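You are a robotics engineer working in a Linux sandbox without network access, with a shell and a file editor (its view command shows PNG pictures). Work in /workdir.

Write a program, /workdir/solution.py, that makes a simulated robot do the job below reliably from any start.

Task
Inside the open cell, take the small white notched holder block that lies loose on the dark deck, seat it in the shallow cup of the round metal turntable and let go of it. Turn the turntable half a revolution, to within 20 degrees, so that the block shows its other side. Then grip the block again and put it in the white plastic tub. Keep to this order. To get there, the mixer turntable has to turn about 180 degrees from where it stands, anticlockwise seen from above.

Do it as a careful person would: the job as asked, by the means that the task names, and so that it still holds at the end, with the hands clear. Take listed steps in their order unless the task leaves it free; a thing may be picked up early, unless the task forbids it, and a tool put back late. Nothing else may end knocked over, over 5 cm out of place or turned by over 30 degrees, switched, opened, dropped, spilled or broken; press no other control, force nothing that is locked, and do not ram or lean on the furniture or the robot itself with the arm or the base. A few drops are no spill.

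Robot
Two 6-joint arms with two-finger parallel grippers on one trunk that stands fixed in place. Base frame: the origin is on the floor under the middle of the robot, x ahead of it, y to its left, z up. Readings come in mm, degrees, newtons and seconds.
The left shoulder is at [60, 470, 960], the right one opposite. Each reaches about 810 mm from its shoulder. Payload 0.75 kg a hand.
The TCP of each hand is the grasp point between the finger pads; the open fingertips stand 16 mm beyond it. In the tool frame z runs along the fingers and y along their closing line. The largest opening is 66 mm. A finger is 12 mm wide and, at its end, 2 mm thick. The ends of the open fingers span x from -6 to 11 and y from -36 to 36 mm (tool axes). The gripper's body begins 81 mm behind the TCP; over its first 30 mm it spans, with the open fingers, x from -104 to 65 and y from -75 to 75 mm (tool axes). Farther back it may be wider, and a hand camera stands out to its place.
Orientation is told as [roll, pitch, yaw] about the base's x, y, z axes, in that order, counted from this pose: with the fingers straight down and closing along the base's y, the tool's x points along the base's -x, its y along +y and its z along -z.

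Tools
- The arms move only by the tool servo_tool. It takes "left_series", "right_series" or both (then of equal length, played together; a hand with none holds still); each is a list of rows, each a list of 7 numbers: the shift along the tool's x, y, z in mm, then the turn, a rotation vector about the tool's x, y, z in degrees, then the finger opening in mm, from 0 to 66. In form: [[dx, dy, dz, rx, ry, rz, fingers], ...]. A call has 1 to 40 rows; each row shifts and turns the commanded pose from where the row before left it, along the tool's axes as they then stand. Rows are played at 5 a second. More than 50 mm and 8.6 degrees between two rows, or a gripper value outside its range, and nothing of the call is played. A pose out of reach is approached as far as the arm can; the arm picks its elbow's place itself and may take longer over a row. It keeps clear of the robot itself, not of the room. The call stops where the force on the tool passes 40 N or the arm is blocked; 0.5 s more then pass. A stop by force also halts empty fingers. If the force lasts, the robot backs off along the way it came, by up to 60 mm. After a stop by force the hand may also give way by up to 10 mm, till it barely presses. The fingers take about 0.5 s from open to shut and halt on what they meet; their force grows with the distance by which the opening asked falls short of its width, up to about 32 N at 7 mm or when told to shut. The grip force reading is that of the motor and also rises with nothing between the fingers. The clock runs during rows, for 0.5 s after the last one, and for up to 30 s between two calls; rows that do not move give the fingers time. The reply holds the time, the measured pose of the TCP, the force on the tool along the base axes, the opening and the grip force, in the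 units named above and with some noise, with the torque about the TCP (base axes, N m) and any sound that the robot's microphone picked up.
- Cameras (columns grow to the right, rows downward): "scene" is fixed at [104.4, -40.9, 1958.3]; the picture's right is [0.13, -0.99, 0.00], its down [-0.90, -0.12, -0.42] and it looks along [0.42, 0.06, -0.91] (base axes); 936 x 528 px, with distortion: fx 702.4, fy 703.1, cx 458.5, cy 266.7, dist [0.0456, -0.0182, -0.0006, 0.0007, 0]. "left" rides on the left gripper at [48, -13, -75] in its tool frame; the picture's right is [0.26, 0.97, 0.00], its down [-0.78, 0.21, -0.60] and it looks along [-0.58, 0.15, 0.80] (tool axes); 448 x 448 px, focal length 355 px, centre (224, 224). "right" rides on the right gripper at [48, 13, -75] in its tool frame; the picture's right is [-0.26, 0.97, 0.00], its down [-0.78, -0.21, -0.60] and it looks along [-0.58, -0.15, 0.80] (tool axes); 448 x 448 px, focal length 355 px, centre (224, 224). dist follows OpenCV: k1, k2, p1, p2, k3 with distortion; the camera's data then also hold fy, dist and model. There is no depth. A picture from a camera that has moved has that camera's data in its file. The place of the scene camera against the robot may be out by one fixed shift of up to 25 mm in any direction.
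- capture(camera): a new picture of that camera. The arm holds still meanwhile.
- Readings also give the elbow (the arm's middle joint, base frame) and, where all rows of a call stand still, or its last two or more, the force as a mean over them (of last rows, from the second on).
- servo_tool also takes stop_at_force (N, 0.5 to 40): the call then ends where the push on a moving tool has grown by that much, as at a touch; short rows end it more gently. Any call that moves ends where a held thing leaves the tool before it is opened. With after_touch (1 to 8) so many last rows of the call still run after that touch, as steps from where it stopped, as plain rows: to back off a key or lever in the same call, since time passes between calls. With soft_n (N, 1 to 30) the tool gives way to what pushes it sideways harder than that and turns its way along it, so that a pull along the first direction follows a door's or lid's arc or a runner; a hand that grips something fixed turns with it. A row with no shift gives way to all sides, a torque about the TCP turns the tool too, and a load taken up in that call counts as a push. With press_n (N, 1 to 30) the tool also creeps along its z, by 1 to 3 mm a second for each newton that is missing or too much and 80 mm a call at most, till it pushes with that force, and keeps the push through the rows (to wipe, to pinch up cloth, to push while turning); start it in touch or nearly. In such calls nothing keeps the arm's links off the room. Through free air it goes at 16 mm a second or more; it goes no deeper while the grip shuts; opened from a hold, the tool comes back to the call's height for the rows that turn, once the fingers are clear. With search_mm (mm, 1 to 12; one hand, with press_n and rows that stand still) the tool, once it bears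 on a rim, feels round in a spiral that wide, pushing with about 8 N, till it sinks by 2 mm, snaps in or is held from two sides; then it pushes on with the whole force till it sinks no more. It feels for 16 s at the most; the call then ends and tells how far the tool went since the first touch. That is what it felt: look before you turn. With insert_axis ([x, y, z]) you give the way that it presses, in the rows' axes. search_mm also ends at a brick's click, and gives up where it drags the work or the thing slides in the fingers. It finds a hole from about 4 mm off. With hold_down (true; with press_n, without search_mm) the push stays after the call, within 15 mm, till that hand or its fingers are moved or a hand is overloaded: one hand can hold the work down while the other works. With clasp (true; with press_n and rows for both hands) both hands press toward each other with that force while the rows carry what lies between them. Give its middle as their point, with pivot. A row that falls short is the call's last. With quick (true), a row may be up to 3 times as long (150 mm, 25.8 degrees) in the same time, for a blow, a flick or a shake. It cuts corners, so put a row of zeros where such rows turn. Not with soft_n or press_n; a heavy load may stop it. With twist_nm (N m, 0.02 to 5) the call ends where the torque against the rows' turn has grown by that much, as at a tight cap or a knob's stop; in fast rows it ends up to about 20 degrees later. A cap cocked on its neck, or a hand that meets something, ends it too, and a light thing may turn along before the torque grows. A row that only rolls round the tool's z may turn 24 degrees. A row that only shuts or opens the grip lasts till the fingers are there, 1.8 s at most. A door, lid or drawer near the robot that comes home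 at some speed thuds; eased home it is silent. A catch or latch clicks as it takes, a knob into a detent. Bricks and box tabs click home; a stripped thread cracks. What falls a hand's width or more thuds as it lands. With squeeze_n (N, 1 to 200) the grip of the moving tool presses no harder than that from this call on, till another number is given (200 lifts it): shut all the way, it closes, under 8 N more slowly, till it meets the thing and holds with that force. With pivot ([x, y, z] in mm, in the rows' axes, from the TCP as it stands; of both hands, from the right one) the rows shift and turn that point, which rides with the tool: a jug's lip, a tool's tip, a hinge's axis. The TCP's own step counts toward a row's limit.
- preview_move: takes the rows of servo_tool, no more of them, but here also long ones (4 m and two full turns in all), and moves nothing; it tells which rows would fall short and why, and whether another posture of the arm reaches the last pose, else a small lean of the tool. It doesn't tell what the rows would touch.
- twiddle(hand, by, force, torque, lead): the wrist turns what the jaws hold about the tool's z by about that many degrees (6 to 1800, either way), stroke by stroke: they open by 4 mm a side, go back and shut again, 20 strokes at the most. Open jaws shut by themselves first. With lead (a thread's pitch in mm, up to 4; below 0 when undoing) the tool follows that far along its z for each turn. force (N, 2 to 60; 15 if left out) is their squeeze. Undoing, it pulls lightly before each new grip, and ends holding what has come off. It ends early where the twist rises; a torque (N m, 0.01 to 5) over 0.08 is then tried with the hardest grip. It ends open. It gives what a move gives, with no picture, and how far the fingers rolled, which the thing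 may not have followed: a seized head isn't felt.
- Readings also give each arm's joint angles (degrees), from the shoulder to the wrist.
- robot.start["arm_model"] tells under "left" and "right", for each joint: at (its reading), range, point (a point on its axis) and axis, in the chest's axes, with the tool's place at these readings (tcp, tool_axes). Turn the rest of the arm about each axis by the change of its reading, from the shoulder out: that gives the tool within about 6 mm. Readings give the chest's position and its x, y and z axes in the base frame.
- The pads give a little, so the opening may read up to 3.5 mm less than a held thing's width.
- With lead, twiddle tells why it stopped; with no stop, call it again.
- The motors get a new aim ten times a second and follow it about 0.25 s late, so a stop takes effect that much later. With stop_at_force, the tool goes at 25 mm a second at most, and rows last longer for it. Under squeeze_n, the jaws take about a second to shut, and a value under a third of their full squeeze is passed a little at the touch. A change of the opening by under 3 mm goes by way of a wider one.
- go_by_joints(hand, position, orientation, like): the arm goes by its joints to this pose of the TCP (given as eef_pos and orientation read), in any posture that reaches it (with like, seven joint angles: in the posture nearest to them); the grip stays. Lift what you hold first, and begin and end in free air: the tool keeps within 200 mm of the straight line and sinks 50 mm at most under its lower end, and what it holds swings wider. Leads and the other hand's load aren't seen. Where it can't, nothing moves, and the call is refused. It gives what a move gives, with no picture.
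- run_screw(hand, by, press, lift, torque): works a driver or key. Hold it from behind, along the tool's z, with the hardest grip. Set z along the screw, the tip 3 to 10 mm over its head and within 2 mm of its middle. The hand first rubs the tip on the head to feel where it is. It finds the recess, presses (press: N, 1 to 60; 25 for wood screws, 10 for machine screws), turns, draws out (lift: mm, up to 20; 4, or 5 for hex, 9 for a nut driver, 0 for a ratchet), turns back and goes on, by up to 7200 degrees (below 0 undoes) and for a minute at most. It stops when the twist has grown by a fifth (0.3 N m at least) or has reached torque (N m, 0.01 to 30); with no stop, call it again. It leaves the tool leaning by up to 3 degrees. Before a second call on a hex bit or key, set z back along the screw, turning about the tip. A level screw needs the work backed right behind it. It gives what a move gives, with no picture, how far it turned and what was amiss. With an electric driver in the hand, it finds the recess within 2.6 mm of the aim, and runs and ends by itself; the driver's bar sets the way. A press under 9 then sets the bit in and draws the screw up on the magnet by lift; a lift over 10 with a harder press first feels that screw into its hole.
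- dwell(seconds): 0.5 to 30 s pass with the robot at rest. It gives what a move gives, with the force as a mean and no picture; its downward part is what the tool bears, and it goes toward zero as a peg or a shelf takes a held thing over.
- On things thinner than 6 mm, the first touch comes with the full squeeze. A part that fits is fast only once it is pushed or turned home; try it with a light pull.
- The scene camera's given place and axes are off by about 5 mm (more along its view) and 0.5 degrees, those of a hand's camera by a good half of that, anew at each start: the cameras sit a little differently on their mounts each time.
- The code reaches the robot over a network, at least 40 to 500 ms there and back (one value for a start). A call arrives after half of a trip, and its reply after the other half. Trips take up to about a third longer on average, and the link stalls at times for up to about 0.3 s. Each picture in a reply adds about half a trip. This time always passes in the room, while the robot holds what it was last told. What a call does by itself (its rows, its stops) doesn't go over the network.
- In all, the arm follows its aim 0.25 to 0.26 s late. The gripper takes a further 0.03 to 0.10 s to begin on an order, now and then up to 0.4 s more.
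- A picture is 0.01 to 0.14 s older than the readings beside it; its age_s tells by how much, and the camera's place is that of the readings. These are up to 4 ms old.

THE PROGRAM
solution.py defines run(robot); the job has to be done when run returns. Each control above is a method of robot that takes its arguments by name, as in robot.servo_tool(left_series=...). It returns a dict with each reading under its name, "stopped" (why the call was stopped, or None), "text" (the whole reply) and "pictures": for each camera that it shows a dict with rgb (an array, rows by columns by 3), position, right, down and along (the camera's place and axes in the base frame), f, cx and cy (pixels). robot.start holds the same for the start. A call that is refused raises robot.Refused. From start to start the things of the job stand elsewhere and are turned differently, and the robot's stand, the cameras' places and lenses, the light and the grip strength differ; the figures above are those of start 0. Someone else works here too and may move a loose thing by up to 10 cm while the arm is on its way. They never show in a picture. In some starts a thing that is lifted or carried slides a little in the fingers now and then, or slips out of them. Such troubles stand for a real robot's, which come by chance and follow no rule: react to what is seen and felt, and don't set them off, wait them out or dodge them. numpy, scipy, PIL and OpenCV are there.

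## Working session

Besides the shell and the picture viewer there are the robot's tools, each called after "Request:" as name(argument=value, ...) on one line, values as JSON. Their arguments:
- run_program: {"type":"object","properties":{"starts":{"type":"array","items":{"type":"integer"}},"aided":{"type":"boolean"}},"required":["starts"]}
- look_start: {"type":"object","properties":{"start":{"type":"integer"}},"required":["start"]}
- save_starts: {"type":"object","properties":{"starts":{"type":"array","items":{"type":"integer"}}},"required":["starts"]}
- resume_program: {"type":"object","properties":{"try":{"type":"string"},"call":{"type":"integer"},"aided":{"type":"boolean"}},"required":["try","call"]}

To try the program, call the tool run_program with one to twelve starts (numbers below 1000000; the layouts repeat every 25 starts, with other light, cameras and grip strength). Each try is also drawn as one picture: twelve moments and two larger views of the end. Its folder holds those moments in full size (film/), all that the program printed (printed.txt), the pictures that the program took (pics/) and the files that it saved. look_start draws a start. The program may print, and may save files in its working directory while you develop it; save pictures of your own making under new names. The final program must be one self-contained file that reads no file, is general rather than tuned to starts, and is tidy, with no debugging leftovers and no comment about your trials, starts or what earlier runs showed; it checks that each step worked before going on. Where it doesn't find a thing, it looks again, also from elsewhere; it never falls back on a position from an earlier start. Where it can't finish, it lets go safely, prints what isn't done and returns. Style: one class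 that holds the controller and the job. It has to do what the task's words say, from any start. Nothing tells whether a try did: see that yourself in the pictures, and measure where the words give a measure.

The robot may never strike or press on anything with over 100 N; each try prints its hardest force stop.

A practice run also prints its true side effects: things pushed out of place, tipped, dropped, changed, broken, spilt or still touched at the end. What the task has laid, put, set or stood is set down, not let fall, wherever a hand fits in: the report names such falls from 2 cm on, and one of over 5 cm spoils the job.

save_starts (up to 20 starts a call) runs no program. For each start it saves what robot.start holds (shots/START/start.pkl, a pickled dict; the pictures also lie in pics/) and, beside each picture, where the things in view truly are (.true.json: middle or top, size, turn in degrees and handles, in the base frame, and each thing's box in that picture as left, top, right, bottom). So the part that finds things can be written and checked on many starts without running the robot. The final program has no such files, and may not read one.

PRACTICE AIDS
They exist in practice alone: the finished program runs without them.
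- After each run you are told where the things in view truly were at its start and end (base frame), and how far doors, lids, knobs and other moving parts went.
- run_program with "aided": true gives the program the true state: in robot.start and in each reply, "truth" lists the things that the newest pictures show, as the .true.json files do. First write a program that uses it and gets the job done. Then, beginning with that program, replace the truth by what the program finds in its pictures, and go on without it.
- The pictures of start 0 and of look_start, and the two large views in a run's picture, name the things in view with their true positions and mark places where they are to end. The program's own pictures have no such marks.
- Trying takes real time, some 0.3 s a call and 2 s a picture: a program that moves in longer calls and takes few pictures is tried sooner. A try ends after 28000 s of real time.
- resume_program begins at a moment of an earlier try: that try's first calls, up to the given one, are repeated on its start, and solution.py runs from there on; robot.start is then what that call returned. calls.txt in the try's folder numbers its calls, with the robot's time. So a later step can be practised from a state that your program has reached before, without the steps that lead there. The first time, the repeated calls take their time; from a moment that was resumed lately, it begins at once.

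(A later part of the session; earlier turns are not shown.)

```bash
cd /workdir && cat src/e_plan.py
```

```text
    # ---------------------------------------------------------------- planning

    def arm_spheres(self, hand, joints, opening):
        """Centres and radii of spheres that cover fingers, gripper and arm, with a margin."""
        ridges = [((8.8, 0, 16), (21.7, 0, -41)), ((-2, 0, 16), (-23, 6, -41)),
                  ((8.8, 2.5, 16), (20, 27, -41)), ((-2, 2.5, 16), (-23, 27, -41))]
        finger = [(*np.add(tip, np.subtract(root, tip) * part), 2.5 + 3 * part)
                  for tip, root in ridges for part in (0, 0.1, 0.22, 0.37, 0.55, 0.76, 1)]
        finger += [(x, 14, z, 22) for x in (-11, 11) for z in (-52, -70)]
        spheres = [(x, side * (y + opening / 2), z, radius) for side in (-1, 1) for x, y, z, radius in finger]
        spheres += [(x, y, -96, 21) for x in np.linspace(-89, 50, 7) for y in np.linspace(-60, 60, 6)]
        spheres += [(57, self.SIDE[hand] * 15 + y, -88, 28) for y in (-9, 9)]
        spheres += [(0, 0, z, 52) for z in (-135, -170, -200)]
        forearm = [(0, 58), (20, 58), (65, 33), (90, 29), (115, 29), (140, 29), (165, 29), (190, 30), (230, 54)]
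        upper_arm = [(140, 35), (175, 35), (210, 35), (245, 40), (300, 58)]
        parts = [np.array(spheres)] + [np.pad(link, ((0, 0), (2, 0))) for link in (forearm, upper_arm)]
        centres = [carry(pose, part[:, :3]) for pose, part in zip(self.links(hand, joints)[::-1], parts)]
        return np.concatenate(centres, -2), np.vstack(parts)[:, 3]

    @staticmethod
    def wedge(first, second):
        """Signed distance from the region in which two signed distances are both negative."""
        return np.where((first > 0) & (second > 0), np.hypot(first, second), np.maximum(first, second))

    def distance(self, points, block):
        """Signed distance of points from the cell and from the things in it."""
        x, y, z = np.moveaxis(points, -1, 0)
        gaps = [z - self.DECK]
        if "cup" in self.anchor:
            cup = self.pose("cup")
            x, y = x - cup[0, 3], y - cup[1, 3]
            gaps.append(self.wedge(self.FRONT - x, y - self.POSTS[0]))
            gaps.append(self.wedge(self.wedge(self.HANDLE[0] - x, y - self.HANDLE[1]), self.HANDLE[2] - z))
            gaps.append(self.POSTS[1] - y + self.DOOR_SLOPE * np.maximum(self.FRONT - x, 0))
            gaps.append(self.wedge(np.hypot(x - self.HOLE[0], y - self.HOLE[1]) - self.RING_RADIUS, z - self.DECK - 8))
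            x, y, z = np.moveaxis(carry(inverse(cup), points), -1, 0)
            radius = np.hypot(x, y)
            gaps.append(self.wedge(abs(radius - self.RIM_MIDDLE) - self.RIM_OUTER + self.RIM_MIDDLE, z - self.RIM_DEPTH))
            gaps += [self.wedge(radius - self.RIM_OUTER, z), self.wedge(radius - 76, z + 8)]
        if "tub" in self.anchor:
            x, y, z = np.moveaxis(carry(inverse(self.pose("tub")), points), -1, 0)
            length, width = self.TUB[:2] / 2 - self.TUB_CORNER
            outside = self.wedge(abs(x) - length, abs(y) - width) - self.TUB_CORNER
            wall = self.TUB_TAPER + 3 + (self.TUB_FLANGE - self.TUB_TAPER - 2) * np.clip(z / self.TUB[2], 0, 1)
            gaps.append(self.wedge(np.maximum(outside, -outside - wall), z - self.TUB[2] - 3))
            gaps.append(self.wedge(outside, z - self.TUB_FLOOR))
        if block and "block" in self.seen and not self.holder:
            x, y, z = np.moveaxis(abs(carry(inverse(self.pose("block")), points)) - self.BLOCK / 2, -1, 0)
            gaps.append(self.wedge(self.wedge(x, y), z))
        return np.min(gaps, 0)

    def clearance(self, hand, joints, opening, load=None, block=True):
        """Least gap between the arm, with the block at the pose `load` in its hand, and all else."""
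        centres, radii = self.arm_spheres(hand, joints, opening)
        gap = (self.distance(centres, block) - radii).min(-1)
        if load is None:
            return gap
        points = carry(self.links(hand, joints)[2] @ load, self.BLOCK_POINTS)
        return np.minimum(gap, self.distance(points, False).min(-1) - 4)

    def strain(self, hand, tools, opening, load=None, margin=0, block=True):
        """Cost of a series of tool poses (first axis): reach, posture and nearness to things."""
        joints, short = self.joints_for(hand, tools)
        beyond = np.maximum(abs(joints - self.JOINT_RANGE.mean(0)) - np.ptp(self.JOINT_RANGE, axis=0) / 2 + 6, 0)
        gap = self.clearance(hand, joints, opening, load, block) - margin
        elbow, roll, wrist = joints[..., 2], joints[..., 3], joints[..., 4]
        stretched = np.maximum(self.LEAST_BENDS - joints[..., [2, 4]], 0)
        fault = (short + beyond.sum(-1) + stretched.sum(-1) + np.maximum(-gap, 0)).max(0)
        fault += np.maximum(abs(np.diff(joints, axis=0)) - 60, 0).sum((0, -1))
        posture = (np.maximum(60 - elbow, 0) / 8) ** 2 + (np.maximum(40 - wrist, 0) / 10) ** 2 + (roll / 60) ** 2
        near = 6 * np.exp(-np.maximum(gap, 0) / 4)
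        return (fault > 0) * 2 * self.FORBIDDEN + 5 * fault + posture.max(0) + near.mean(0)

    def optimise(self, cost, size, start=None, loyalty=10):
        """Least cost over the cube -1..1, or near a start, by differential evolution: the choices and their cost."""
        def rate(choices):
            return cost(choices) + (0 if start is None else loyalty * norm(choices - start))

        random, count = self.random, 64
        if start is None:
            pool = random.uniform(-1, 1, (1000, size)) * (random.random((1000, size)) > 0.25)
        else:
            pool = np.clip(start + np.linspace(0, 0.2, count)[:, None] * random.normal(size=(count, size)), -1, 1)
        costs = rate(pool)
        pool, costs = pool[np.argsort(costs)[:count]], np.sort(costs)[:count]
        for _ in range(size * (6 if start is None else 2)):
            leaders = pool[np.argsort(costs)[random.integers(count // 6, size=count)]]
            pull = leaders - pool + random.permutation(pool) - random.permutation(pool)
            trial = pool + pull * random.uniform(0.3, 0.9, (count, 1)) * (random.random(pool.shape) < 0.85)
            trial = np.clip(trial, -1, 1)
            trial_costs = rate(trial)
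            pool, costs = np.where((trial_costs < costs)[:, None], trial, pool), np.minimum(trial_costs, costs)
        return pool[costs.argmin()], costs.min()

    @staticmethod
    def backed_off(tool, up, blend, heights):
        """The tool at these heights over a pose, on a line between upright (blend -1) and along the fingers (1)."""
        share = np.asarray(blend)[..., None] / 2 + 0.5
        way = unit((1 - share) * up - share * tool[..., :3, 2])
        return frame(np.multiply.outer(heights, way / np.maximum(way @ up, 0.5)[..., None])) @ tool

    def up(self, ground):
        return self.pose(ground)[:3, 2]

    def height(self, block):
        """How high the block's middle lies above its lowest point."""
        return -(block[..., 2, :3] @ self.BLOCK_POINTS.T).min(-1)

    def nearest_rest(self, block):
        """The way of lying that the block settles into from a pose."""
        rests = [rest @ spin(2, flip) for rest in self.RESTS for flip in (0, 180)]
        return max(rests, key=lambda rest: rest[2, :3] @ block[2, :3])

    def grasp(self, choice, lying):
        """Tool pose in the frame of the block as it lies, from six choices, and its cost. The jaws take one ridge."""
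        ridge, flip, lean, side_lean, depth = np.moveaxis(choice, -1, 0)[:5]
        on_side = abs(lying[2, 1]) > 0.7
        across = spin(0, 90 * on_side)
        down = -(lying @ across)[2, :3]
        tool = frame(np.multiply.outer(np.where(ridge > 0, 1, -1), (22 if on_side else 19.5, 0, 0))) @ across
        tool = tool @ spin(1, np.degrees(np.arctan2(down[0], down[2])) + 60 * lean) @ spin(0, 25 * side_lean**3)
        tool = tool @ spin(2, 180 * (flip > 0)) @ frame(np.multiply.outer(depth, (0, 0, 5.5)) + (-3.7, 0, -13.5))
        return tool, 3 * lean**2 + 25 * abs(side_lean) ** 3 + 6 * (depth - 0.6) ** 2

    def pick_cost(self, hand, block, grasp, blend, ground, real=True):
        tools = self.backed_off(block @ grasp, self.up(ground), blend, (0, 15, 40, 70))
        return self.strain(hand, tools, self.OPEN, block=real)

    def placement(self, plan, choice, load):
        """The poses of block and tool at the release, from seven choices; the height to come down from; the cost."""
        x, y, yaw, pitch, roll, gap = np.moveaxis(choice, -1, 0)[:6]
        gap = np.maximum(gap + 0.6, 0) * (50 if plan.ground == "tub" else 4)
        if plan.ground == "tub":  # any side of the block may lie down there, so the choices set the tool's way
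            site, area = self.pose("tub") @ frame((0, 0, self.TUB_FLOOR)), (55, 30)
            shoulder = carry(inverse(site), [self.SHOULDER[plan.hand]])[0]
            turn = spin(2, np.degrees(np.arctan2(-shoulder[1], -shoulder[0]))) @ spin(1, 150 - 38 * pitch)
            turn = turn @ spin(0, 30 * roll**3) @ spin(2, 180 * yaw) @ load * (1, 1, 1, 0) + np.diag((0, 0, 0, 1))
            fall = self.height(turn) + gap - self.BLOCK[2] / 2 - np.interp(abs(turn[..., 2, 0]), (0.93, 0.98), (0, 10))
            tilt = np.degrees(np.arccos(np.clip(turn[..., 2, 2], -1, 1)))
            rise, cost = 104 - gap, 0.3 * fall + 1.5 * np.maximum(fall - 15, 0) + 0.12 * tilt + 50 * (fall > 43)
        else:
            site, area = self.pose("cup"), (0, 0)
            if plan.ground == "base":
                site, area = frame((site[0, 3] + self.FRONT + 128, 20, self.DECK)), (50, 160)
            tilt = spin(1, 30 * pitch**3) @ spin(0, 15 * roll**3)
            turn = spin(2, 180 * yaw) @ tilt @ plan.rest
            fall = self.height(turn) + gap - self.height(plan.rest)
            tilt = np.degrees(np.arccos(np.clip(tilt[..., 2, 2], -1, 1)))
            tips = (tilt > 6) & (abs(plan.rest[2, 0]) > 0.5)  # on its end the block has little footing
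            on_finger = abs(load[..., 1, :3] @ plan.rest[2, :3]) > 0.7
            rise, cost = 40 + 0 * gap, tilt + 3 * gap + self.FORBIDDEN * ((fall > 14) | tips | on_finger)
            upward = inverse(load)[..., :2, 2] @ plan.rest[2, :2] > 0.01  # either end may point up
            load = load @ spin(2, 180 * upward)
        block = site @ frame(np.stack([x * area[0], y * area[1], self.height(turn) + gap], -1)) @ turn
        return block, block @ inverse(load), rise, cost

    def put_poses(self, plan, choice, load, shares):
        """Tool poses at these shares of the way up from a placement; the block's pose there; the placement's cost."""
        block, tool, rise, cost = self.placement(plan, choice, load)
        way = self.backed_off(tool, self.up(plan.ground), choice[..., 6], 1)[..., :3, 3] - tool[..., :3, 3]
        return frame(np.multiply.outer(shares, rise)[..., None] * way) @ tool, block, cost

    def put_cost(self, plan, choice, load):
        tools, block, cost = self.put_poses(plan, choice, load, np.linspace(0, 1, 6 if plan.ground == "tub" else 3))
        if plan.onward:
            grasp = self.grasp(plan.onward.choice, plan.rest)[0]
            cost = cost + self.pick_cost(plan.onward.hand, block, grasp, 0.5, "base", real=False)
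        tools[0] = frame(4.5 * self.up(plan.ground)) @ tools[0]
        return cost + self.strain(plan.hand, tools, self.AJAR, load, block=False)

    def plan_transfer(self, plan, start=None, lying=None):
        """Choices for a grasp (6) and a placement (7) that suit each other, and their cost.

        With `lying` the block is taken to lie that way, at some handy place.
        """
        def cost(choice):
            grasp, total = self.grasp(choice[:, :6], self.local_pose("block") if lying is None else lying)
            if lying is None:
                total += self.pick_cost(plan.hand, self.pose("block"), grasp, choice[:, 5], self.anchor["block"][0])
            return total + self.put_cost(plan, choice[:, 6:], inverse(grasp))
        if start is not None or plan.ground == "cup":
            return self.optimise(cost, 13, start)
        return min((self.optimise(cost, 13) for _ in range(3)), key=lambda result: result[1])

    def plan_put(self, plan, start=None):
        """Choices for a placement of the block as it lies in the hand, and their cost."""
        return self.optimise(lambda choice: self.put_cost(plan, choice, self.local_pose("block")), 7, start)

    def new_plan(self, hand, ground, rest=UPRIGHT, onward=None, lying=None):
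        """A plan for a hand to put the block on a ground, to rest there in a way that suits an onward plan."""
        plan = SimpleNamespace(hand=hand, ground=ground, rest=rest, onward=onward)
        plan.choice, plan.cost = self.plan_put(plan) if self.holder else self.plan_transfer(plan, lying=lying)
        return plan

    def stroke_poses(self, choice, angle):
        """Tool poses that pinch the rim and lead it round by the angle; the last choice shortens it."""
        place, flip, lean, side_lean, part = np.moveaxis(choice, -1, 0)
        angle = angle * np.clip(1.1 + 0.7 * part, 0, 1)
        grip = frame((0, self.RIM_MIDDLE, 3.5)) @ spin(1, 180 + 55 * lean) @ spin(0, 20 * side_lean**3)
        grip = grip @ spin(2, 180 * (flip > 0)) @ frame((-3.7, 0, -16))
        grip = frame(np.multiply.outer(5.5 * abs(grip[..., 2, 0]) + 8 * abs(grip[..., 2, 1]), (0, 0, 1))) @ grip
        return self.pose("cup") @ spin(2, 90 + 180 * place + np.multiply.outer(np.linspace(-0.5, 0.5, 13), angle)) @ grip, angle

    def plan_stroke(self, angle, start=None):
        """Choices for a stroke at the rim that keeps the fingers off the block, and their cost."""
        hand, cup, lift = self.hand, self.pose("cup"), frame(45 * self.up("cup"))
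        swept = norm(self.local_pose("block")[:2, 3]) + 38

        def cost(choice):
            tools, done = self.stroke_poses(choice, angle)
            series = np.concatenate([[lift @ tools[0]], tools[::3], [lift @ tools[-1]]])
            fingers = carry(inverse(cup), self.arm_spheres(hand, self.joints_for(hand, tools[0])[0], self.PINCH)[0][:, :64])
            gap = self.wedge(norm(fingers[..., :2]) - swept, fingers[..., 2] - 35).min(1)
            total = self.strain(hand, series, self.PINCH, block=False) + np.where(gap < 0, 50 - 5 * gap, 0)
            return total + 2 * choice[:, 2] ** 2 + 12 * abs(choice[:, 3]) ** 3 + 25 * (1 - done / angle)
        return self.optimise(cost, 5, start)

    def plan_view(self, hand, target, distance):
        """A tool pose from which the hand's camera sees a place from about this far, or None."""
        now, load = self.joints(hand), self.local_pose("block") if self.holder == hand else None

        def tools(choice):
            heading, dip, roll, far = np.moveaxis(choice, -1, 0)
            eye = frame(target) @ spin(2, 180 * heading) @ spin(1, 147 + 28 * dip) @ spin(2, 180 * roll)
            eye = eye @ spin(0, -14 * (load is not None))
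            return eye @ frame(np.multiply.outer(distance * 1.5**far, (0, 0, -1))) @ inverse(self.mount[hand])

        def cost(choice):
            tool = tools(choice)
            travel = norm((self.joints_for(hand, tool)[0] - now) * (1, 1, 1, 0.7, 0.7, 0.4))
            return self.strain(hand, tool[None], self.OPEN, load, 35) + travel / 25 + 8 * choice[:, 3] ** 2 + 2 * (choice[:, 1] - 0.3) ** 2
        choice, total = self.optimise(cost, 4)
        return tools(choice) if total < self.FORBIDDEN else None

    @staticmethod
    def polyline(corners, count):
        """Points along straight legs between corners (first axis)."""
        legs = [np.linspace(a, b, count + 1)[1:] for a, b in zip(corners, corners[1:])]
        return np.concatenate([corners[:1]] + legs)

    def plan_route(self, hand, goal):
        """Joint angles along a free way to a goal; a carried block is kept from over the waste hole."""
        start, load = self.joints(hand), self.local_pose("block") if self.holder == hand else None
        opening = self.width[hand]
        ends = self.links(hand, [start, goal])[2][:, :3, 3]
        end_gaps = self.clearance(hand, np.array([start, goal]), opening, load)

        def path(choice, count):
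            corners = np.linspace(start, goal, 4)[:, None] + np.zeros((len(choice), 1))
            corners[1:3] += np.swapaxes(choice.reshape(-1, 2, 6), 0, 1) * (25, 45, 45, 40, 40, 40)
            return self.polyline(np.clip(corners, *(self.JOINT_RANGE + [[3], [-3]])), count)

        def trouble(joints, margin):
            tools = self.links(hand, joints)[2]
            wanted = np.minimum(margin, (end_gaps - 1 + 0.15 * norm(tools[..., None, :3, 3] - ends)).min(-1))
            fault = np.maximum(wanted - self.clearance(hand, joints, opening, load), 0).max(0)
            fault += np.maximum(np.minimum(self.LEAST_BENDS, start[[2, 4]]) - joints[..., [2, 4]], 0).max(0).sum(-1)
            if load is None:
                return fault, 0
            block = (tools @ load)[..., :3, 3]
            over_hole = np.maximum(self.RING_RADIUS - norm(block[..., :2] - self.pose("cup")[:2, 3] - self.HOLE), 0)
            return fault, 0.3 * over_hole.max(0) + 0.1 * (block[..., 2].max(0) - block[[0, -1], ..., 2].max(0))

        def cost(count, choice):
            fault, risk = trouble(path(choice, count), 22)
            return 5 * fault + risk + 3 * norm(choice)

        straight = np.zeros(12)
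        for count, first in ((0, straight), (7, straight), (10, None), (16, None)):
            choice = self.optimise(partial(cost, count), 12, first, loyalty=0)[0] if count else straight
            joints = path(choice[None], 16)[:, 0]
            fault, risk = trouble(joints, 14)
            if fault < 2.5 and (risk < 5 or first is None):
                return joints
        raise self.Setback("no free way for the arm")
```

```bash
cd /workdir && cat src/f_move.py src/g_job.py
```

```text
    # ---------------------------------------------------------------- moving

    def take_readings(self, reply):
        for hand in self.SIDE:
            roll, pitch, yaw = reply[hand + "_orientation"]
            tool = frame(reply[hand + "_eef_pos"]) @ spin(2, yaw) @ spin(1, pitch) @ spin(0, roll) @ spin(1, 180)
            self.read[hand] = self.joints_for(hand, tool)[0]
            self.width[hand] = reply[hand + "_grip_width"]

    def lag(self, hand, joints, direction):
        """What the soft joints stay off their command by, through weight and through friction."""
        load, learnt = self.gravity_load(joints)[..., 1:2], self.extra_lag[hand]
        sag = (0, -0.1, 0.4, 0, 0, 0) + load * (0, 2, 0, 0, 0, 0) + learnt[0]
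        friction = (0.07, 0.55, 0.35, 0.2, 0.3, 0.25) + abs(load) * (0, 0.85, 0, 0, 0, 0) + learnt[1]
        return sag - direction * friction

    def play(self, commands):
        """Send commanded poses as rows. Returns why the arm was stopped, if it was."""
        hand, poses = self.hand, [self.command[self.hand]]
        for pose in commands:
            row = step(poses[-1], pose)
            parts = np.linspace(0, 1, 2 + int(max(norm(row[:3]) / 48, norm(row[3:]) / 8.4)))[1:]
            poses += list(poses[-1] @ frame(np.outer(parts, row[:3]), np.outer(parts, row[3:])))
        for first in range(0, len(poses) - 1, 40):
            series = np.array(poses[first:first + 41])
            rows = [row + [self.opening[hand]] for row in step(series[:-1], series[1:]).round(4).tolist()]
            reply = self.robot.servo_tool(**{hand + "_series": rows})
            self.take_readings(reply)
            if reply["stopped"]:
                self.command[hand] = self.links(hand, self.read[hand])[2]
                self.adrift.add(hand)
                return reply["stopped"]
            self.command[hand] = series[-1]
        return None

    def drive(self, path, pace, free=True):
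        """Follow a path of true joint angles at so many mm a row, with the commands leading by the lag."""
        hand = self.hand
        path = path - self.joint_error(hand, path)
        for _ in range(15):
            tools = self.links(hand, path)[2]
            rows = step(tools[:-1], tools[1:])
            turns = np.maximum(norm(rows[:, 3:]), abs(np.diff(path, axis=0)).max(1))
            length = np.append(0, np.cumsum(np.maximum(norm(rows[:, :3]) / pace, turns / (2 + pace / 5)) + 1e-6))
            count = int(length[-1]) + 3
            speed = np.minimum(np.minimum(np.arange(count) + 1, count - np.arange(count)), 3)
            marks = np.append(0, np.cumsum(speed)) / speed.sum() * length[-1]
            aims = np.stack([np.interp(marks, length, column) for column in path.T], -1)
            change = np.diff(aims, axis=0)
            direction = np.sign(change) * (abs(change) > 0.003)
            direction = np.vstack([direction[:1], direction, direction[-1:], direction[-1:], np.zeros(6)])
            aims = np.vstack([aims, [path[-1]] * 3])
            commands = aims - self.lag(hand, aims, direction)
            stopped = self.play(self.links(hand, commands)[2])
            self.check_hold()
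            if not stopped:
                break
            # Near full stretch the joints' friction alone reads as a large force; elsewhere a stop is a touch.
            if self.read[hand][2] > 55 or "force" not in stopped:
                raise self.Setback(f"the arm was stopped: {stopped}")
            nearest = norm(path[:-1] - self.read[hand]).argmin()
            path, pace = np.vstack([self.read[hand], path[nearest + 1:]]), min(pace, 10)
        else:
            raise self.Setback("the arm does not get through")
        miss, weighted = self.read[hand] - path[-1], path[-1, 1] > -10
        if free and hand in self.adrift:
            self.command[hand] = self.links(hand, commands[-1] + miss)[2]
            if weighted:
                self.adrift.remove(hand)
        elif free and weighted:
            steady = direction[-2] * (abs(direction[-6:-1].mean(0)) == 1)
            self.extra_lag[hand] += 0.25 * np.clip(miss, -0.6, 0.6) * np.array([abs(steady), -steady])

    def slide(self, goal, pace=7, free=True):
        """Move the tool in a straight line."""
        start = self.pose(self.hand)
        parts = np.outer(np.linspace(0, 1, 13), step(start, goal))
        self.drive(self.joints_for(self.hand, start @ frame(parts[:, :3], parts[:, 3:]))[0], pace, free)

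    def round_the_door(self):
        """Back the hand off the shut door, fold the arm, and swing it to the cell's opening."""
        hand = self.hand
        if self.clearance(hand, self.joints(hand), self.OPEN) < 28:
            self.slide(frame((-110, 0, 0)) @ self.pose(hand), 12)
        folded = np.append(self.joints(hand)[0], self.PARKED[hand][1:])
        self.drive(self.polyline(np.array([self.joints(hand), folded, self.PARKED[hand]]), 16), 20)

    def travel(self, joints):
        """Move the arm through free air."""
        if self.hand == "right" and self.joints(self.hand)[0] < 20:
            self.round_the_door()
        self.drive(self.plan_route(self.hand, joints), 16 if self.holder else 22)

    def grip(self, opening):
        if opening != self.opening[self.hand]:
            self.opening[self.hand] = opening
            self.play([self.command[self.hand]] * 3)

    def check_hold(self):
        if self.holder == self.hand and self.width[self.hand] < 8:
            self.attach("block", "base", self.settled(self.pose("block"), "base"), np.ones(6))
            self.holder = None
            raise self.Setback("the block has slipped out of the fingers")

    # ---------------------------------------------------------------- the job

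    def sees(self, camera, name, tumbled=False):
        view = self.look(camera)
        return name in view.found or self.search(view, name, tumbled)

    def view_from_near(self, place, distance):
        tool = self.plan_view(self.hand, place, distance)
        try:
            if tool is not None:
                self.travel(self.joints_for(self.hand, tool)[0])
        except self.Setback as setback:
            self.recover(setback)

    def locate(self, name, tumbled=False):
        """See a thing with the hand's camera where it is believed to be. Whatever a search finds is seen again."""
        for attempt, y in enumerate((60, -130, 250) * 3 + (-300, 420, 60)):
            if name in self.seen:
                place = self.pose(name)[:3, 3] + min(attempt, 3) * self.random.uniform(-12, 12, 3)
                self.view_from_near(place, 330 if name == "tub" else 240)
                view = self.look(self.hand)
                if name in view.found:
                    return
                self.seen.discard(name)
                if attempt > 1:  # the arm may be less well known than it seems
                    self.loosen(self.hand, self.JOINT_DOUBT)
                if self.search(view, name, tumbled):
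                    continue
            if not self.sees("scene", name, tumbled):
                self.view_from_near((self.random.uniform(470, 580), y, self.DECK), 380)
                self.sees(self.hand, name, tumbled)
        raise self.Failed(f"the {name} was not found")

    def survey(self):
        for camera in ("left", "scene"):
            view = self.examine(camera, self.robot.start["pictures"][camera])
            for name in ("cup", "block", "tub"):
                if name not in self.seen and (name == "cup" or "cup" in self.seen):
                    self.search(view, name)
        if self.pose("right")[1, 3] > -300:  # it is in the left arm's way
            self.hand = "right"
            self.use("left")
        for name in ("cup", "tub"):
            self.locate(name)

    def is_missing(self, view, name):
        """Whether a thing fails to show. That no longer counts at a place where it was missed and found again."""
        if name not in self.seen - view.found or not self.in_sight(view, name):
            return False
        place, before = self.pose(name)[:3, 3], self.missed_at.get(name)
        self.missed_at[name] = place
        return before is None or norm(place - before) > 6

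    def approach(self, name, goal, stages, replan):
        """Lead the hand down to a thing, correcting by sight; goal(share) is the pose at a share of the way up."""
        replan()
        for share in stages:
            for _ in range(5):
                if share == 1:
                    self.travel(self.joints_for(self.hand, goal(1))[0])
                else:
                    self.way_out = goal(1)
                    self.slide(goal(share))
                view = self.look(self.hand)
                if (share == 1 or name == "block") and self.is_missing(view, name):
                    raise self.Setback(f"the {name} is not where it was")
                if share == 1:
                    replan()
                miss = step(self.pose(self.hand), goal(share))
                if norm(miss[:3]) < 2.5 + 4 * share and norm(miss[3:]) < 3:
                    break
                if share < 1 and norm(miss[:3]) > 18:
                    raise self.Setback(f"the {name} has moved")
            else:
                if norm(miss[:3]) > 5 + 4 * share:
                    raise self.Setback(f"the hand does not settle at the {name}")

    def withdraw(self):
        """Leave a narrow place the way the hand came in."""
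        goal, self.way_out = self.way_out, None
        if goal is not None:
            self.slide(goal)

    def refine(self, plan, planner):
        """Adapt a plan to what has been seen since; make a new one if it no longer suits."""
        plan.choice, cost = planner(plan.choice)
        if cost > min(plan.cost + 15, self.FORBIDDEN):
            plan.choice, cost = min((plan.choice, cost), planner(None), key=lambda result: result[1])
            plan.cost = cost
        if cost >= self.FORBIDDEN:
            raise self.Setback("the plan no longer suits")

    def pick(self, plan):
        hand, ground = self.hand, self.anchor["block"][0]

        def goal(share):
            tool = self.pose("block") @ self.grasp(plan.choice[:6], self.local_pose("block"))[0]
            return self.backed_off(tool, self.up(ground), plan.choice[5], 70 * share)

        self.grip(self.OPEN)
        self.approach("block", goal, (1, 0.45, 0), lambda: self.refine(plan, partial(self.plan_transfer, plan)))
        self.grip(0)
        if not self.BLOCK[2] - 4 < self.width[hand] < self.BLOCK[1] + 3:
            raise self.Setback("the fingers have not closed on the block")
        self.holder, plan.choice = hand, plan.choice[6:]
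        load = self.squared(inverse(self.pose(hand)) @ self.pose("block"))
        self.attach("block", hand, load, (2.5, 0.5, 2.5, 2, 5, 2))
        self.look(hand)
        self.withdraw()

    @staticmethod
    def aligned(pose, direction, wanted):
        """A pose turned about its own middle by the least turn that brings one direction onto another."""
        axis = np.cross(direction, wanted)
        turn = frame(turn=unit(axis) * np.degrees(np.arctan2(norm(axis), direction @ wanted)))
        return frame(pose[:3, 3]) @ turn @ frame(-pose[:3, 3]) @ pose

    def squared(self, load):
        """A pose of the block in the hand as the shut jaws leave it: in their middle and square to them."""
        across = load[:3, abs(load[1, :3]).argmax()]
        return frame((0, -load[1, 3], 0)) @ self.aligned(load, across * np.sign(across[1]), np.eye(3)[1])

    def settled(self, block, ground):
        """The pose in which the block comes to rest on a ground."""
        block = self.aligned(block, block[:3, :3] @ self.nearest_rest(block)[2, :3], np.eye(3)[2])
        block[2, 3] = {"base": self.DECK, "cup": 0, "tub": self.TUB_FLOOR}[ground] + self.height(block)
        return block

    def put(self, plan):
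        def goal(share):
            return self.put_poses(plan, plan.choice, self.local_pose("block"), share)[0]

        self.look(self.hand)
        self.approach(plan.ground, goal, (1, 0.3), lambda: self.refine(plan, partial(self.plan_put, plan)))
        self.slide(goal(0), 4, free=False)
        self.release(plan.ground)

    def release(self, ground):
        block = self.settled(inverse(self.pose(ground)) @ self.pose("block"), ground)
        self.grip(self.AJAR)
        self.holder = None
        self.attach("block", ground, block, (4, 4, 0.5, 0.4, 0.4, 5))
        self.withdraw()
        self.grip(self.OPEN)

    def hands_for(self, *names):
        """The hands that may reach all these things."""
        return [hand for hand, shoulder in self.SHOULDER.items()
                if all(norm(self.pose(name)[:3, 3] - shoulder) < 860 for name in names)]

    def cheapest(self, plans):
        """The best of the plans that keep within the hard limits, or None."""
        return min((plan for plan in plans if plan.cost < self.FORBIDDEN), key=lambda plan: plan.cost, default=None)

    def plan_carry(self, goal, regripped):
        """The best way to take the block to a goal: directly, or by way of the deck for a new grasp.

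        That grasp may be the other hand's. A block that has tumbled is righted for the cup by way of its end.
        """
        direct = self.cheapest(self.new_plan(hand, goal) for hand in self.hands_for("block", goal))
        if direct and (direct.cost < self.DETOUR or regripped):
            return direct
        lying = self.nearest_rest(self.local_pose("block"))
        for rest in [self.ON_END, lying] if goal == "cup" and lying[2, 2] < 0.5 else [lying]:
            onward = self.cheapest(self.new_plan(hand, goal, lying=rest) for hand in self.hands_for(goal))
            if direct and not (onward and onward.cost + self.DETOUR < direct.cost):
                break
            for hand in sorted(self.hands_for("block"), key=lambda hand: hand != self.hand):
                detour = self.new_plan(hand, "base", rest, onward)
                if detour.cost < (direct.cost if direct else self.FORBIDDEN):
                    return detour
        if not direct:
            raise self.Setback(f"no hand can take the block to the {goal}")
        return direct

    def plan_set_down(self):
        """A plan to put the held block on the deck, upright if that can be done."""
        for rest in self.RESTS:
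            plan = self.new_plan(self.hand, "base", rest)
            if plan.cost < self.FORBIDDEN:
                return plan
        raise self.Setback("there is no way to set the block down")

    def use(self, hand):
        """Park the working hand and take the other one to work."""
        if hand != self.hand:
            self.park()
            self.hand = hand

    def park(self):
        for _ in range(3):
            try:
                self.travel(self.PARKED[self.hand])
                return
            except self.Setback as setback:
                self.recover(setback)

    def lies_in(self, goal):
        """Whether the block is believed to stand in the cup or to lie in the tub."""
        block = inverse(self.pose(goal)) @ self.pose("block")
        if goal == "cup":
            return self.anchor["block"][0] == "cup" and norm(block[:2, 3]) < 28 and block[2, 2] > 0.98
        return self.anchor["block"][0] == "tub" and (abs(block[:2, 3]) < self.TUB[:2] / 2).all()

    def nowhere_but_in_tub(self):
        """White on white is hard to see. So check, with the arm out of the way, that the block shows nowhere else."""
        self.park()
        self.seen.discard("block")
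        return not self.sees("scene", "block", tumbled=True) or self.lies_in("tub")

    def back_out(self):
        """Open fingers that hold no block, and leave any narrow place."""
        if not self.holder and self.opening[self.hand] == 0:
            self.grip(self.AJAR)
        try:
            self.withdraw()
        except self.Setback as setback:
            print(f"While backing out: {setback}.")

    def recover(self, setback):
        print(f"Trying again: {setback}.")
        self.back_out()

    def deliver(self, goal):
        """Take the block to the cup or the tub, and begin anew after each setback."""
        plan, tumbled = None, False
        for _ in range(16):
            try:
                if not self.holder:
                    self.grip(self.OPEN)
                    self.locate("block", tumbled)
                    if self.lies_in(goal) and (goal == "cup" or self.nowhere_but_in_tub()):
                        return
                    plan = self.plan_carry(goal, regripped=plan is not None and plan.ground == "base")
                    if plan.hand != self.hand:
                        self.use(plan.hand)
                        self.locate(goal)
                        self.locate("block", tumbled)
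                    tumbled = True
                    self.pick(plan)
                elif plan.cost >= self.FORBIDDEN or plan.ground == "base":
                    plan = self.plan_set_down()
                else:
                    self.locate(goal)
                self.put(plan)
                if plan.ground == "tub" and ("block" in self.look(self.hand).found or self.nowhere_but_in_tub()):
                    return
            except self.Setback as setback:
                self.recover(setback)
        raise self.Failed(f"the block did not get into the {goal}")

    def stroke(self, angle):
        """Pinch the turntable's rim and lead it round by up to this angle."""
        hand = self.hand
        plan = SimpleNamespace()
        plan.choice, plan.cost = self.plan_stroke(angle)
        if plan.cost >= self.FORBIDDEN:
            raise self.Setback("no grip on the rim is in reach")

        def goal(share):
            return frame(45 * share * self.up("cup")) @ self.stroke_poses(plan.choice, angle)[0][0]

        self.grip(self.PINCH)
        self.approach("cup", goal, (1, 0.35, 0), lambda: self.refine(plan, partial(self.plan_stroke, angle)))
        self.grip(0)
        before = self.pose(hand)
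        try:
            if not 0.7 < self.width[hand] < 11:
                raise self.Setback("the fingers have not closed on the rim")
            self.drive(self.joints_for(hand, self.stroke_poses(plan.choice, angle)[0])[0], 6, free=False)
        finally:
            led = before[:3, :3] @ step(before, self.pose(hand))[3:] @ self.up("cup")
            self.turned += led
            self.attach("block", "cup", spin(2, led) @ self.local_pose("block"), (4, 4, 0.5, 0.4, 0.4, 10))
            self.way_out = frame(45 * self.up("cup")) @ self.pose(hand)
            self.grip(self.PINCH)
        self.withdraw()

    def block_yaw(self):
        block = self.local_pose("block")
        return np.degrees(np.arctan2(block[1, 0], block[0, 0]))

    def turn_table(self):
        """Turn in strokes of about a quarter turn, so that the block's angle tells how far each one has gone."""
        for _ in range(10):
            before, yaw = self.turned, self.block_yaw()
            if abs(180 - before) < 7:
                return
            try:
                self.use("left")
                self.stroke((180 - before) / np.ceil(abs(180 - before) / 100))
            except self.Setback as setback:
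                self.recover(setback)
            self.grip(self.OPEN)
            self.locate("block", tumbled=True)
            if self.lies_in("cup"):
                half = (self.turned - before) / 2
                self.turned = before + half + wrap(self.block_yaw() - yaw - half, 180)
            else:
                self.deliver("cup")
            print(f"The turntable has turned by {self.turned:.0f} degrees.")
        if abs(180 - self.turned) > 18:
            raise self.Failed(f"the turntable has turned by {self.turned:.0f} degrees")

    def set_down(self):
        """Put the held block on the deck, or else on whatever lies below it."""
        try:
            self.put(self.plan_set_down())
        except self.Setback:
            if self.holder:
                self.way_out = self.pose(self.hand)
                drops = frame(np.outer(np.arange(0, 400, 2), (0, 0, -1))) @ self.way_out
                joints = self.joints_for(self.hand, drops)[0]
                touches = self.clearance(self.hand, joints, self.AJAR, self.local_pose("block")) < -3
                self.slide(drops[touches.argmax()], free=False)
                self.release("base")

    def clear_hands(self):
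        """Leave the hands empty and out of the cell."""
        try:
            self.back_out()
            if self.holder:
                self.set_down()
            self.grip(self.OPEN)
            self.park()
        except (self.Setback, self.robot.Refused) as trouble:
            print(f"The hand could not be cleared: {trouble}.")

    def run(self):
        steps = [("find the turntable and the tub", self.survey),
                 ("seat the block in the cup", partial(self.deliver, "cup")),
                 ("turn the turntable by half a revolution", self.turn_table),
                 ("put the block in the tub", partial(self.deliver, "tub"))]
        try:
            while steps:
                steps[0][1]()
                print(f"Done: {steps.pop(0)[0]}.")
        except (self.Failed, self.Setback, self.robot.Refused) as trouble:
            print(f"Stopped: {trouble}. Not done: {'; '.join(name for name, _ in steps)}.")
        self.clear_hands()


def run(robot):
    Job(robot).run()
```

```bash
cd /workdir && cp -r src src_011 && cat ed.py mp.py rp.py dev_tail.py mk.py && ls runs | tail -12 && grep -v "grip\|plan_put" runs/011_start32/log.txt | tail -70 | cut -c1-200
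```

```text
class Ed:
    def __init__(s,f): s.f='/workdir/src/'+f; s.s=open(s.f).read()
    def rep(s,a,b,n=1):
        assert s.s.count(a)==n,(a,s.s.count(a)); s.s=s.s.replace(a,b); return s
    def cut(s,a,b,new):
        i=s.s.index(a); k=s.s.index(b,i+1) if b else len(s.s); s.s=s.s[:i]+new+s.s[k:]; return s
    def save(s): open(s.f,'w').write(s.s)
"""overlays from several runs: mp.py out.png RUN:call,call ..."""
from rp import *
ims=[]
for a in sys.argv[2:]:
    run,cs=a.split(':'); start,S=snaps(run)
    for i,c,p,snap in S:
        if str(i) in cs.split(','):
            j=restore(start,snap); v=j.examine(c,p); im=draw(j,v,sorted(j.seen)); im=cv2.resize(im,(448,448))
            cv2.putText(im,f'{run[4:]} {i}',(5,25),0,0.7,(0,255,255),2); ims.append(im)
cv2.imwrite(sys.argv[1],mont(ims,min(4,len(ims))))
"""replay a logged try offline: rp.py RUN out.png call-numbers...  (uses the try's own solution.py so that the calls match)"""
import os; os.environ['OMP_NUM_THREADS']='1'; os.environ['OPENBLAS_NUM_THREADS']='1'
import sys,pickle,importlib.util,copy,io,contextlib,cv2,numpy as np
from mont import mont
from types import SimpleNamespace
def draw(j,view,names,z=1,state=None):
    im=cv2.resize(view.picture['rgb'][:,:,::-1],None,fx=z,fy=z,interpolation=cv2.INTER_CUBIC)
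    for n in names:
        _,px,nr,sh=j.outline(view,n,j.state if state is None else state)
        for p,q,f in zip(px,nr,sh):
            if abs(p).max()>3000: continue
            a=((p+.5)*z-.5)
            cv2.line(im,tuple((a*16).astype(int).tolist()),tuple(((a+q*2.5)*16).astype(int).tolist()),((0,200,0) if n in view.found else (0,0,255)) if f else (255,128,0),1,cv2.LINE_AA,4)
    return im
class Play:
    class Refused(Exception): pass
    def __init__(s,L): s.L=L; s.start=L[0][2]; s.i=0
    def __getattr__(s,name):
        def call(**kw):
            s.i+=1
            if s.i>=len(s.L) or s.L[s.i][0]!=name: raise KeyboardInterrupt
            return s.L[s.i][2]
        return call
FIELDS='state covariance anchor seen holder hand read width mount finger_fits read_at_picture'.split()
def snaps(run):
    """belief before each look"""
    f=f'runs/{run}/snaps.pkl'
    if os.path.exists(f): return pickle.load(open(f,'rb'))
    sp=importlib.util.spec_from_file_location('m',f'runs/{run}/solution.py'); m=importlib.util.module_from_spec(sp); sp.loader.exec_module(m)
    L=pickle.load(open(f'runs/{run}/log.pkl','rb')); r=Play(L); j=m.Job(r); out=[]; ex=j.examine
    def examine(c,p):
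        out.append((r.i,c,p,copy.deepcopy({k:getattr(j,k) for k in FIELDS}))); return ex(c,p)
    j.examine=examine
    try:
        with contextlib.redirect_stdout(io.StringIO()): j.run()
    except (KeyboardInterrupt,Exception): pass
    pickle.dump((L[0][2],out),open(f,'wb')); return L[0][2],out
def restore(start,snap):
    import job
    j=job.Job(SimpleNamespace(start=start)); j.__dict__.update(copy.deepcopy(snap)); return j
if __name__=='__main__':
    start,S=snaps(sys.argv[1]); ims=[]
    for i,c,p,snap in S:
        if str(i) in sys.argv[3:]:
            j=restore(start,snap); v=j.examine(c,p); im=draw(j,v,sorted(j.seen))
            if c=='scene': im=cv2.resize(im,(448,448))
            cv2.putText(im,str(i),(5,25),0,0.8,(0,255,255),2); ims.append(im)
    cv2.imwrite(sys.argv[2],mont(ims,min(4,len(ims))))


# ======== development wrapper ========
FIELDS='state covariance anchor seen holder hand read width mount finger_fits read_at_picture'.split()
import copy, pickle, time, traceback, builtins, sys
class Rec:
    def __init__(s, robot):
        s.r = robot; s.start = robot.start; s.Refused = robot.Refused; s.log = [("start", {}, robot.start)]; s.t = 0
    def __getattr__(s, name):
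        def call(**kw):
            r = getattr(s.r, name)(**kw); s.log.append((name, kw, r)); s.t = r.get("t", s.t); return r
        return call
def instrument(job, out, draw=None):
    np.set_printoptions(linewidth=220, suppress=True, precision=1)
    def say(*a): out.write("%5.0f #%d " % (job.robot.t, len(job.robot.log) - 1) + " ".join(map(str, a)) + "\n"); out.flush()
    job.say = say; job.lags = []
    def around(name, before=None, after=None):
        f = getattr(job, name)
        def g(*a, **k):
            if before: before(*a, **k)
            t0 = time.process_time(); r = f(*a, **k)
            if after: after(r, time.process_time() - t0, *a, **k)
            return r
        setattr(job, name, g)
    fits = {}
    def P(n):
        p = job.local_pose(n); return "%s@%s %s yaw %.0f tilt %.0f" % (n, job.anchor[n][0], p[:3, 3], np.degrees(np.arctan2(p[1, 0], p[0, 0])), np.degrees(np.arccos(np.clip(p[2, 2], -1, 1))))
    around("accept", lambda v, n, f: fits.__setitem__(n, f))
    def F(n): return "%s %.2f/%.1f/%.0f" % (n, fits[n].share, fits[n].shown, fits[n].surprise)
    def looked(v, t, c, p):
        say("  look", c, "|", " ".join(F(n) for n in sorted(v.found)), "|", P("block") if "block" in v.found else "", "missed", [n for n in sorted(job.seen - v.found) if job.in_sight(v, n)])
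        if draw: draw(v)
    job.snaps = []
    around("examine", lambda c, p: job.snaps.append((len(job.robot.log) - 1, c, p, copy.deepcopy({k: getattr(job, k) for k in FIELDS}))), looked)
    def searched(r, t, v, n, *a):
        say("  search", n, a, (F(n) + " " + P(n)) if r else "NONE", "%.0fs" % t)
        if draw and r: draw(v)
    around("search", None, searched)
    def driven(r, t, path, pace, free=True):
        h = job.hand; last = job.robot.log[-1][2]
        say("  drive", h[0], pace, "q", job.joints(h).round(), "dq", job.joints(h) - path[-1], "d", job.pose(h)[:3, 3] - job.links(h, path[-1])[2][:3, 3], "at", job.pose(h)[:3, 3].round(), "F", np.round(last[h + "_wrist_force"]), "w", job.width[h])
    around("drive", None, driven)
    around("play", None, lambda r, t, c: r and say("  STOP", r[:200]))
    around("grip", None, lambda r, t, o: say("  grip", o, job.width[job.hand], job.robot.log[-1][2].get(job.hand + "_grasp_force")))
    for n in ("plan_transfer", "plan_put", "plan_stroke"):
        around(n, None, lambda r, t, *a, n=n, **k: say("  " + n, (a[0].hand, a[0].ground, a[0].rest[2, :3].round(), "lying" if k.get("lying") is not None else "") if n != "plan_stroke" else a[0], "cost %.1f" % r[1], np.round(r[0] * 100).astype(int), "%.0fs" % t))
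    for n in ("locate", "pick", "put", "stroke", "deliver", "use", "park", "recover"):
        around(n, lambda *a, n=n, **k: say(n.upper(), *[x for x in a if not isinstance(x, SimpleNamespace)], *[(x.hand, x.ground, round(x.cost)) for x in a if isinstance(x, SimpleNamespace)]))
def run(robot):
    rec = Rec(robot); job = Job(rec); instrument(job, open("log.txt", "w"))
    try: job.run()
    except Exception: print(traceback.format_exc()[-700:])
    finally:
        pickle.dump((robot.start, job.snaps), open("snaps.pkl", "wb"))
        pickle.dump([(n, k, {a: b for a, b in r.items() if a != "pictures"}) for n, k, r in rec.log], open("log.pkl", "wb"))
    print("t=%.0f calls=%d cpu=%.0f" % (rec.t, len(rec.log), time.process_time()))
import glob,sys
src=''.join(open(f).read() for f in sorted(glob.glob('/workdir/src/*.py')))
open('/workdir/job.py','w').write(src)
open('/workdir/dev.py','w').write(src+open('/workdir/dev_tail.py').read())
if 'dev' in sys.argv: open('/workdir/solution.py','w').write(open('/workdir/dev.py').read())
if 'final' in sys.argv: open('/workdir/solution.py','w').write(src)
010_start20
010_start21
010_start22
010_start24
011_start26
011_start29
011_start32
011_start37
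011_start38
011_start40
011_start46
011_start47
  340 #105   look scene |  |  missed []
  340 #105   search tub (False,) NONE 7s
  355 #106   drive r 16 q [59. 19. 59. 11. 67. 84.] dq [-0.1  0.3  0.4 -0.  -0.2 -0.1] d [ 1.5  0.1 -5.4] at [ 318.   27. 1127.] F [10. 16.  9.] w 34.0
  355 #107   look right | block 0.93/0.8/0 cup 1.00/0.1/0 | block@right [-15.9   0.1  12.5] yaw -180 tilt 176 missed []
  355 #107   search tub (False,) NONE 5s
  355 #108   look scene | cup 0.86/0.6/0 |  missed []
  355 #108   search tub (False,) NONE 7s
  371 #109   drive r 16 q [56. 12. 62.  1. 84. 98.] dq [-0.  -0.1  0.2  0.2 -0.  -0. ] d [-0.7 -0.  -0.8] at [ 329.  -64. 1139.] F [ 8. 10.  8.] w 34.0
  371 #110   look right | block 0.89/0.8/0 cup 1.00/0.3/0 | block@right [-16.    0.1  13.6] yaw -180 tilt 174 missed []
  371 #110   search tub (False,) NONE 4s
  371 #111   look scene | cup 0.69/0.3/0 |  missed []
  371 #111   search tub (False,) NONE 7s
  387 #112   drive r 16 q [65. 26. 59. 13. 60. 42.] dq [-0.1 -0.1  0.2  0.1  0.3  0.1] d [-0.2 -1.4 -0.7] at [ 275.   90. 1070.] F [-1. -0. -2.] w 34.0
  387 #113   look right | block 0.89/0.8/2 cup 0.78/0.3/2 | block@right [-15.5   0.1  15.2] yaw -180 tilt 170 missed []
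  387 #113   search tub (False,) NONE 5s
  387 #114   look scene | cup 0.93/1.0/0 |  missed []
  387 #114   search tub (False,) NONE 7s
  403 #115   drive r 16 q [59. 19. 60.  9. 75. 61.] dq [-0.1  0.1  0.2 -0.1 -0.2 -0.1] d [ 1.  -0.1 -1.8] at [ 307.    5. 1107.] F [10. 14.  9.] w 34.0
  403 #116   look right | block 0.79/0.8/0 | block@right [-15.6   0.1  15.2] yaw -180 tilt 170 missed []
  403 #116   search tub (False,) NONE 5s
  403 #117   look scene | cup 0.91/0.7/0 |  missed []
  403 #117   search tub (False,) NONE 7s
  419 #118   drive r 16 q [53. 14. 61.  1. 87. 76.] dq [ 0.1  0.  -0.3 -0.   0.2 -0.1] d [-0.3  0.3  1.3] at [ 349.  -82. 1124.] F [ 0. -0. -2.] w 34.0
  419 #119   look right | block 0.90/0.8/1 cup 0.94/0.3/1 | block@right [-15.6   0.1  15.3] yaw -180 tilt 170 missed []
  419 #119   search tub (False,) NONE 4s
  419 #120   look scene | block 0.96/0.2/1 | block@right [-15.6   0.1  15.3] yaw -180 tilt 170 missed []
  419 #120   search tub (False,) NONE 7s
  435 #121   drive r 16 q [64. 26. 59. 11. 64. 27.] dq [ 0.  -0.2  0.1 -0.   0.2 -0.1] d [-0.7 -1.   0.8] at [ 292.   70. 1060.] F [-2. -2. -4.] w 34.0
  435 #122   look right | block 0.91/0.8/1 cup 0.90/0.3/1 | block@right [-15.    0.1  16.7] yaw -180 tilt 167 missed []
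  435 #122   search tub (False,) NONE 4s
  435 #123   look scene | cup 0.92/1.0/0 |  missed []
  435 #123   search tub (False,) NONE 7s
  451 #124   drive r 16 q [54. 22. 60.  6. 75. 41.] dq [ 0.1  0.1 -0.  -0.1  0.3  0. ] d [-0.7 -0.4 -0.9] at [ 363.  -19. 1082.] F [-5. -5. -8.] w 34.0
  451 #125   look right | block 0.93/0.8/0 cup 0.95/0.2/0 | block@right [-15.1   0.1  16.8] yaw -180 tilt 167 missed []
  451 #125   search tub (False,) NONE 4s
  451 #126   look scene | cup 0.88/0.3/0 |  missed []
  451 #126   search tub (False,) NONE 7s
  466 #127   drive r 16 q [50. 16. 60.  0. 89. 60.] dq [-0.2  0.3 -0.4  0.1  0.2 -0. ] d [ 1.5  0.  -0.3] at [ 369. -102. 1111.] F [-6. -6. -9.] w 34.0
  466 #128   look right | block 0.84/0.7/1 cup 0.94/0.2/0 | block@right [-15.1   0.1  16.8] yaw -180 tilt 167 missed []
  466 #128   search tub (False,) NONE 4s
  466 #129   look scene | block 0.96/0.3/1 | block@right [-15.1   0.1  16.8] yaw -180 tilt 167 missed []
  466 #129   search tub (False,) NONE 7s
  481 #130   drive r 16 q [60. 28. 58.  8. 65. 14.] dq [ 0.   0.4 -0.9 -0.2  0.8 -0.1] d [ 0.4  0.5 -0. ] at [ 336.   53. 1045.] F [ -7. -11.  -9.] w 34.0
  481 #131   look right | block 0.88/0.7/2 cup 0.81/0.1/1 | block@right [-14.4   0.1  18.8] yaw -180 tilt 162 missed []
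  481 #131   search tub (False,) NONE 4s
  481 #132   look scene | cup 0.87/0.9/0 |  missed []
  481 #132   search tub (False,) NONE 7s
  499 #133   drive r 16 q [ 46.  10.  65.  -4. 104.  66.] dq [ 0.1  0.1 -0.2 -0.1 -0.1 -0.1] d [0.7 0.7 0.5] at [ 348. -187. 1118.] F [4. 6. 5.] w 34.0
  499 #134   look right | block 0.92/0.7/0 | block@right [-14.4   0.1  18.8] yaw -180 tilt 162 missed []
  499 #134   search tub (False,) NONE 3s
  499 #135   look scene | block 0.93/0.6/1 | block@right [-14.4   0.1  18.9] yaw -180 tilt 162 missed []
  499 #135   search tub (False,) NONE 7s
  515 #136   drive r 16 q [65. 36. 58.  4. 48. -6.] dq [-0.  -0.1  0.3  0.2 -0.3 -0.1] d [-0.3 -0.2 -0.7] at [327. 121. 991.] F [ 8. 16.  3.] w 34.0
  515 #137   look right | block 0.94/0.7/1 cup 0.79/0.2/3 | block@right [-14.4   0.2  18.9] yaw -180 tilt 162 missed []
  515 #137   search tub (False,) NONE 3s
  515 #138   look scene | cup 0.94/1.0/0 |  missed []
  515 #138   search tub (False,) NONE 6s
  530 #139   drive r 16 q [59. 18. 60.  4. 89. 25.] dq [-0.1 -0.2  0.3 -0.  -0.2  0. ] d [ 0.3 -0.7 -0. ] at [ 302.  -48. 1097.] F [ 7. 11.  7.] w 34.0
  530 #140   look right | block 0.91/0.7/0 cup 0.90/0.5/1 | block@right [-14.4   0.2  18.9] yaw -180 tilt 162 missed []
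  530 #140   search tub (False,) NONE 5s
  530 #140 PUT ('right', 'base', 2)
  530 #141   look right | block 0.91/0.7/0 cup 0.88/0.5/0 | block@right [-14.4   0.2  19. ] yaw -180 tilt 162 missed []
  540 #142   drive r 16 q [59. 32. 63.  0. 67. -1.] dq [ 0.  -0.1  0.2  0.2 -0.2 -0.3] d [-0.8  0.3  0.1] at [355.  18. 969.] F [4. 7. 1.] w 34.0
  540 #143   look right | block 0.88/0.7/0 cup 0.76/0.5/2 | block@right [-14.4   0.2  18.9] yaw -180 tilt 162 missed []
  544 #144   drive r 7 q [59. 33. 66.  0. 63. -1.] dq [ 0.  -0.  -0.2  0.3 -0.  -0.2] d [-0.5  1.2  1.2] at [356.  21. 942.] F [ 0.  3. -2.] w 34.0
  544 #145   look right | block 0.92/0.7/0 cup 0.76/0.5/3 | block@right [-14.4   0.2  18.9] yaw -180 tilt 162 missed []
  547 #146   drive r 4 q [59. 34. 67. -0. 61. -1.] dq [-0.  -0.3  0.3 -0.   0.  -0.1] d [-0.3 -1.3  0.8] at [357.  19. 930.] F [-0. -1. -2.] w 34.0
  551 #148   drive r 7 q [59. 32. 63. -0. 67. -0.] dq [ 0.1 -0.  -0.2 -0.1  0.1  0.3] d [0.2 0.5 1.6] at [356.  18. 971.] F [-1. -1. -3.] w 45.0
  552 #149 PARK
  559 #150   drive r 22 q [ 53. -46. 110.   0. 116.  -1.] dq [-1.5 -0.2 -0.   0.1 -0.  -1.4] d [ 1.6 -1.8  0.5] at [ 116. -394. 1144.] F [2. 3. 9.] w 66.0
```

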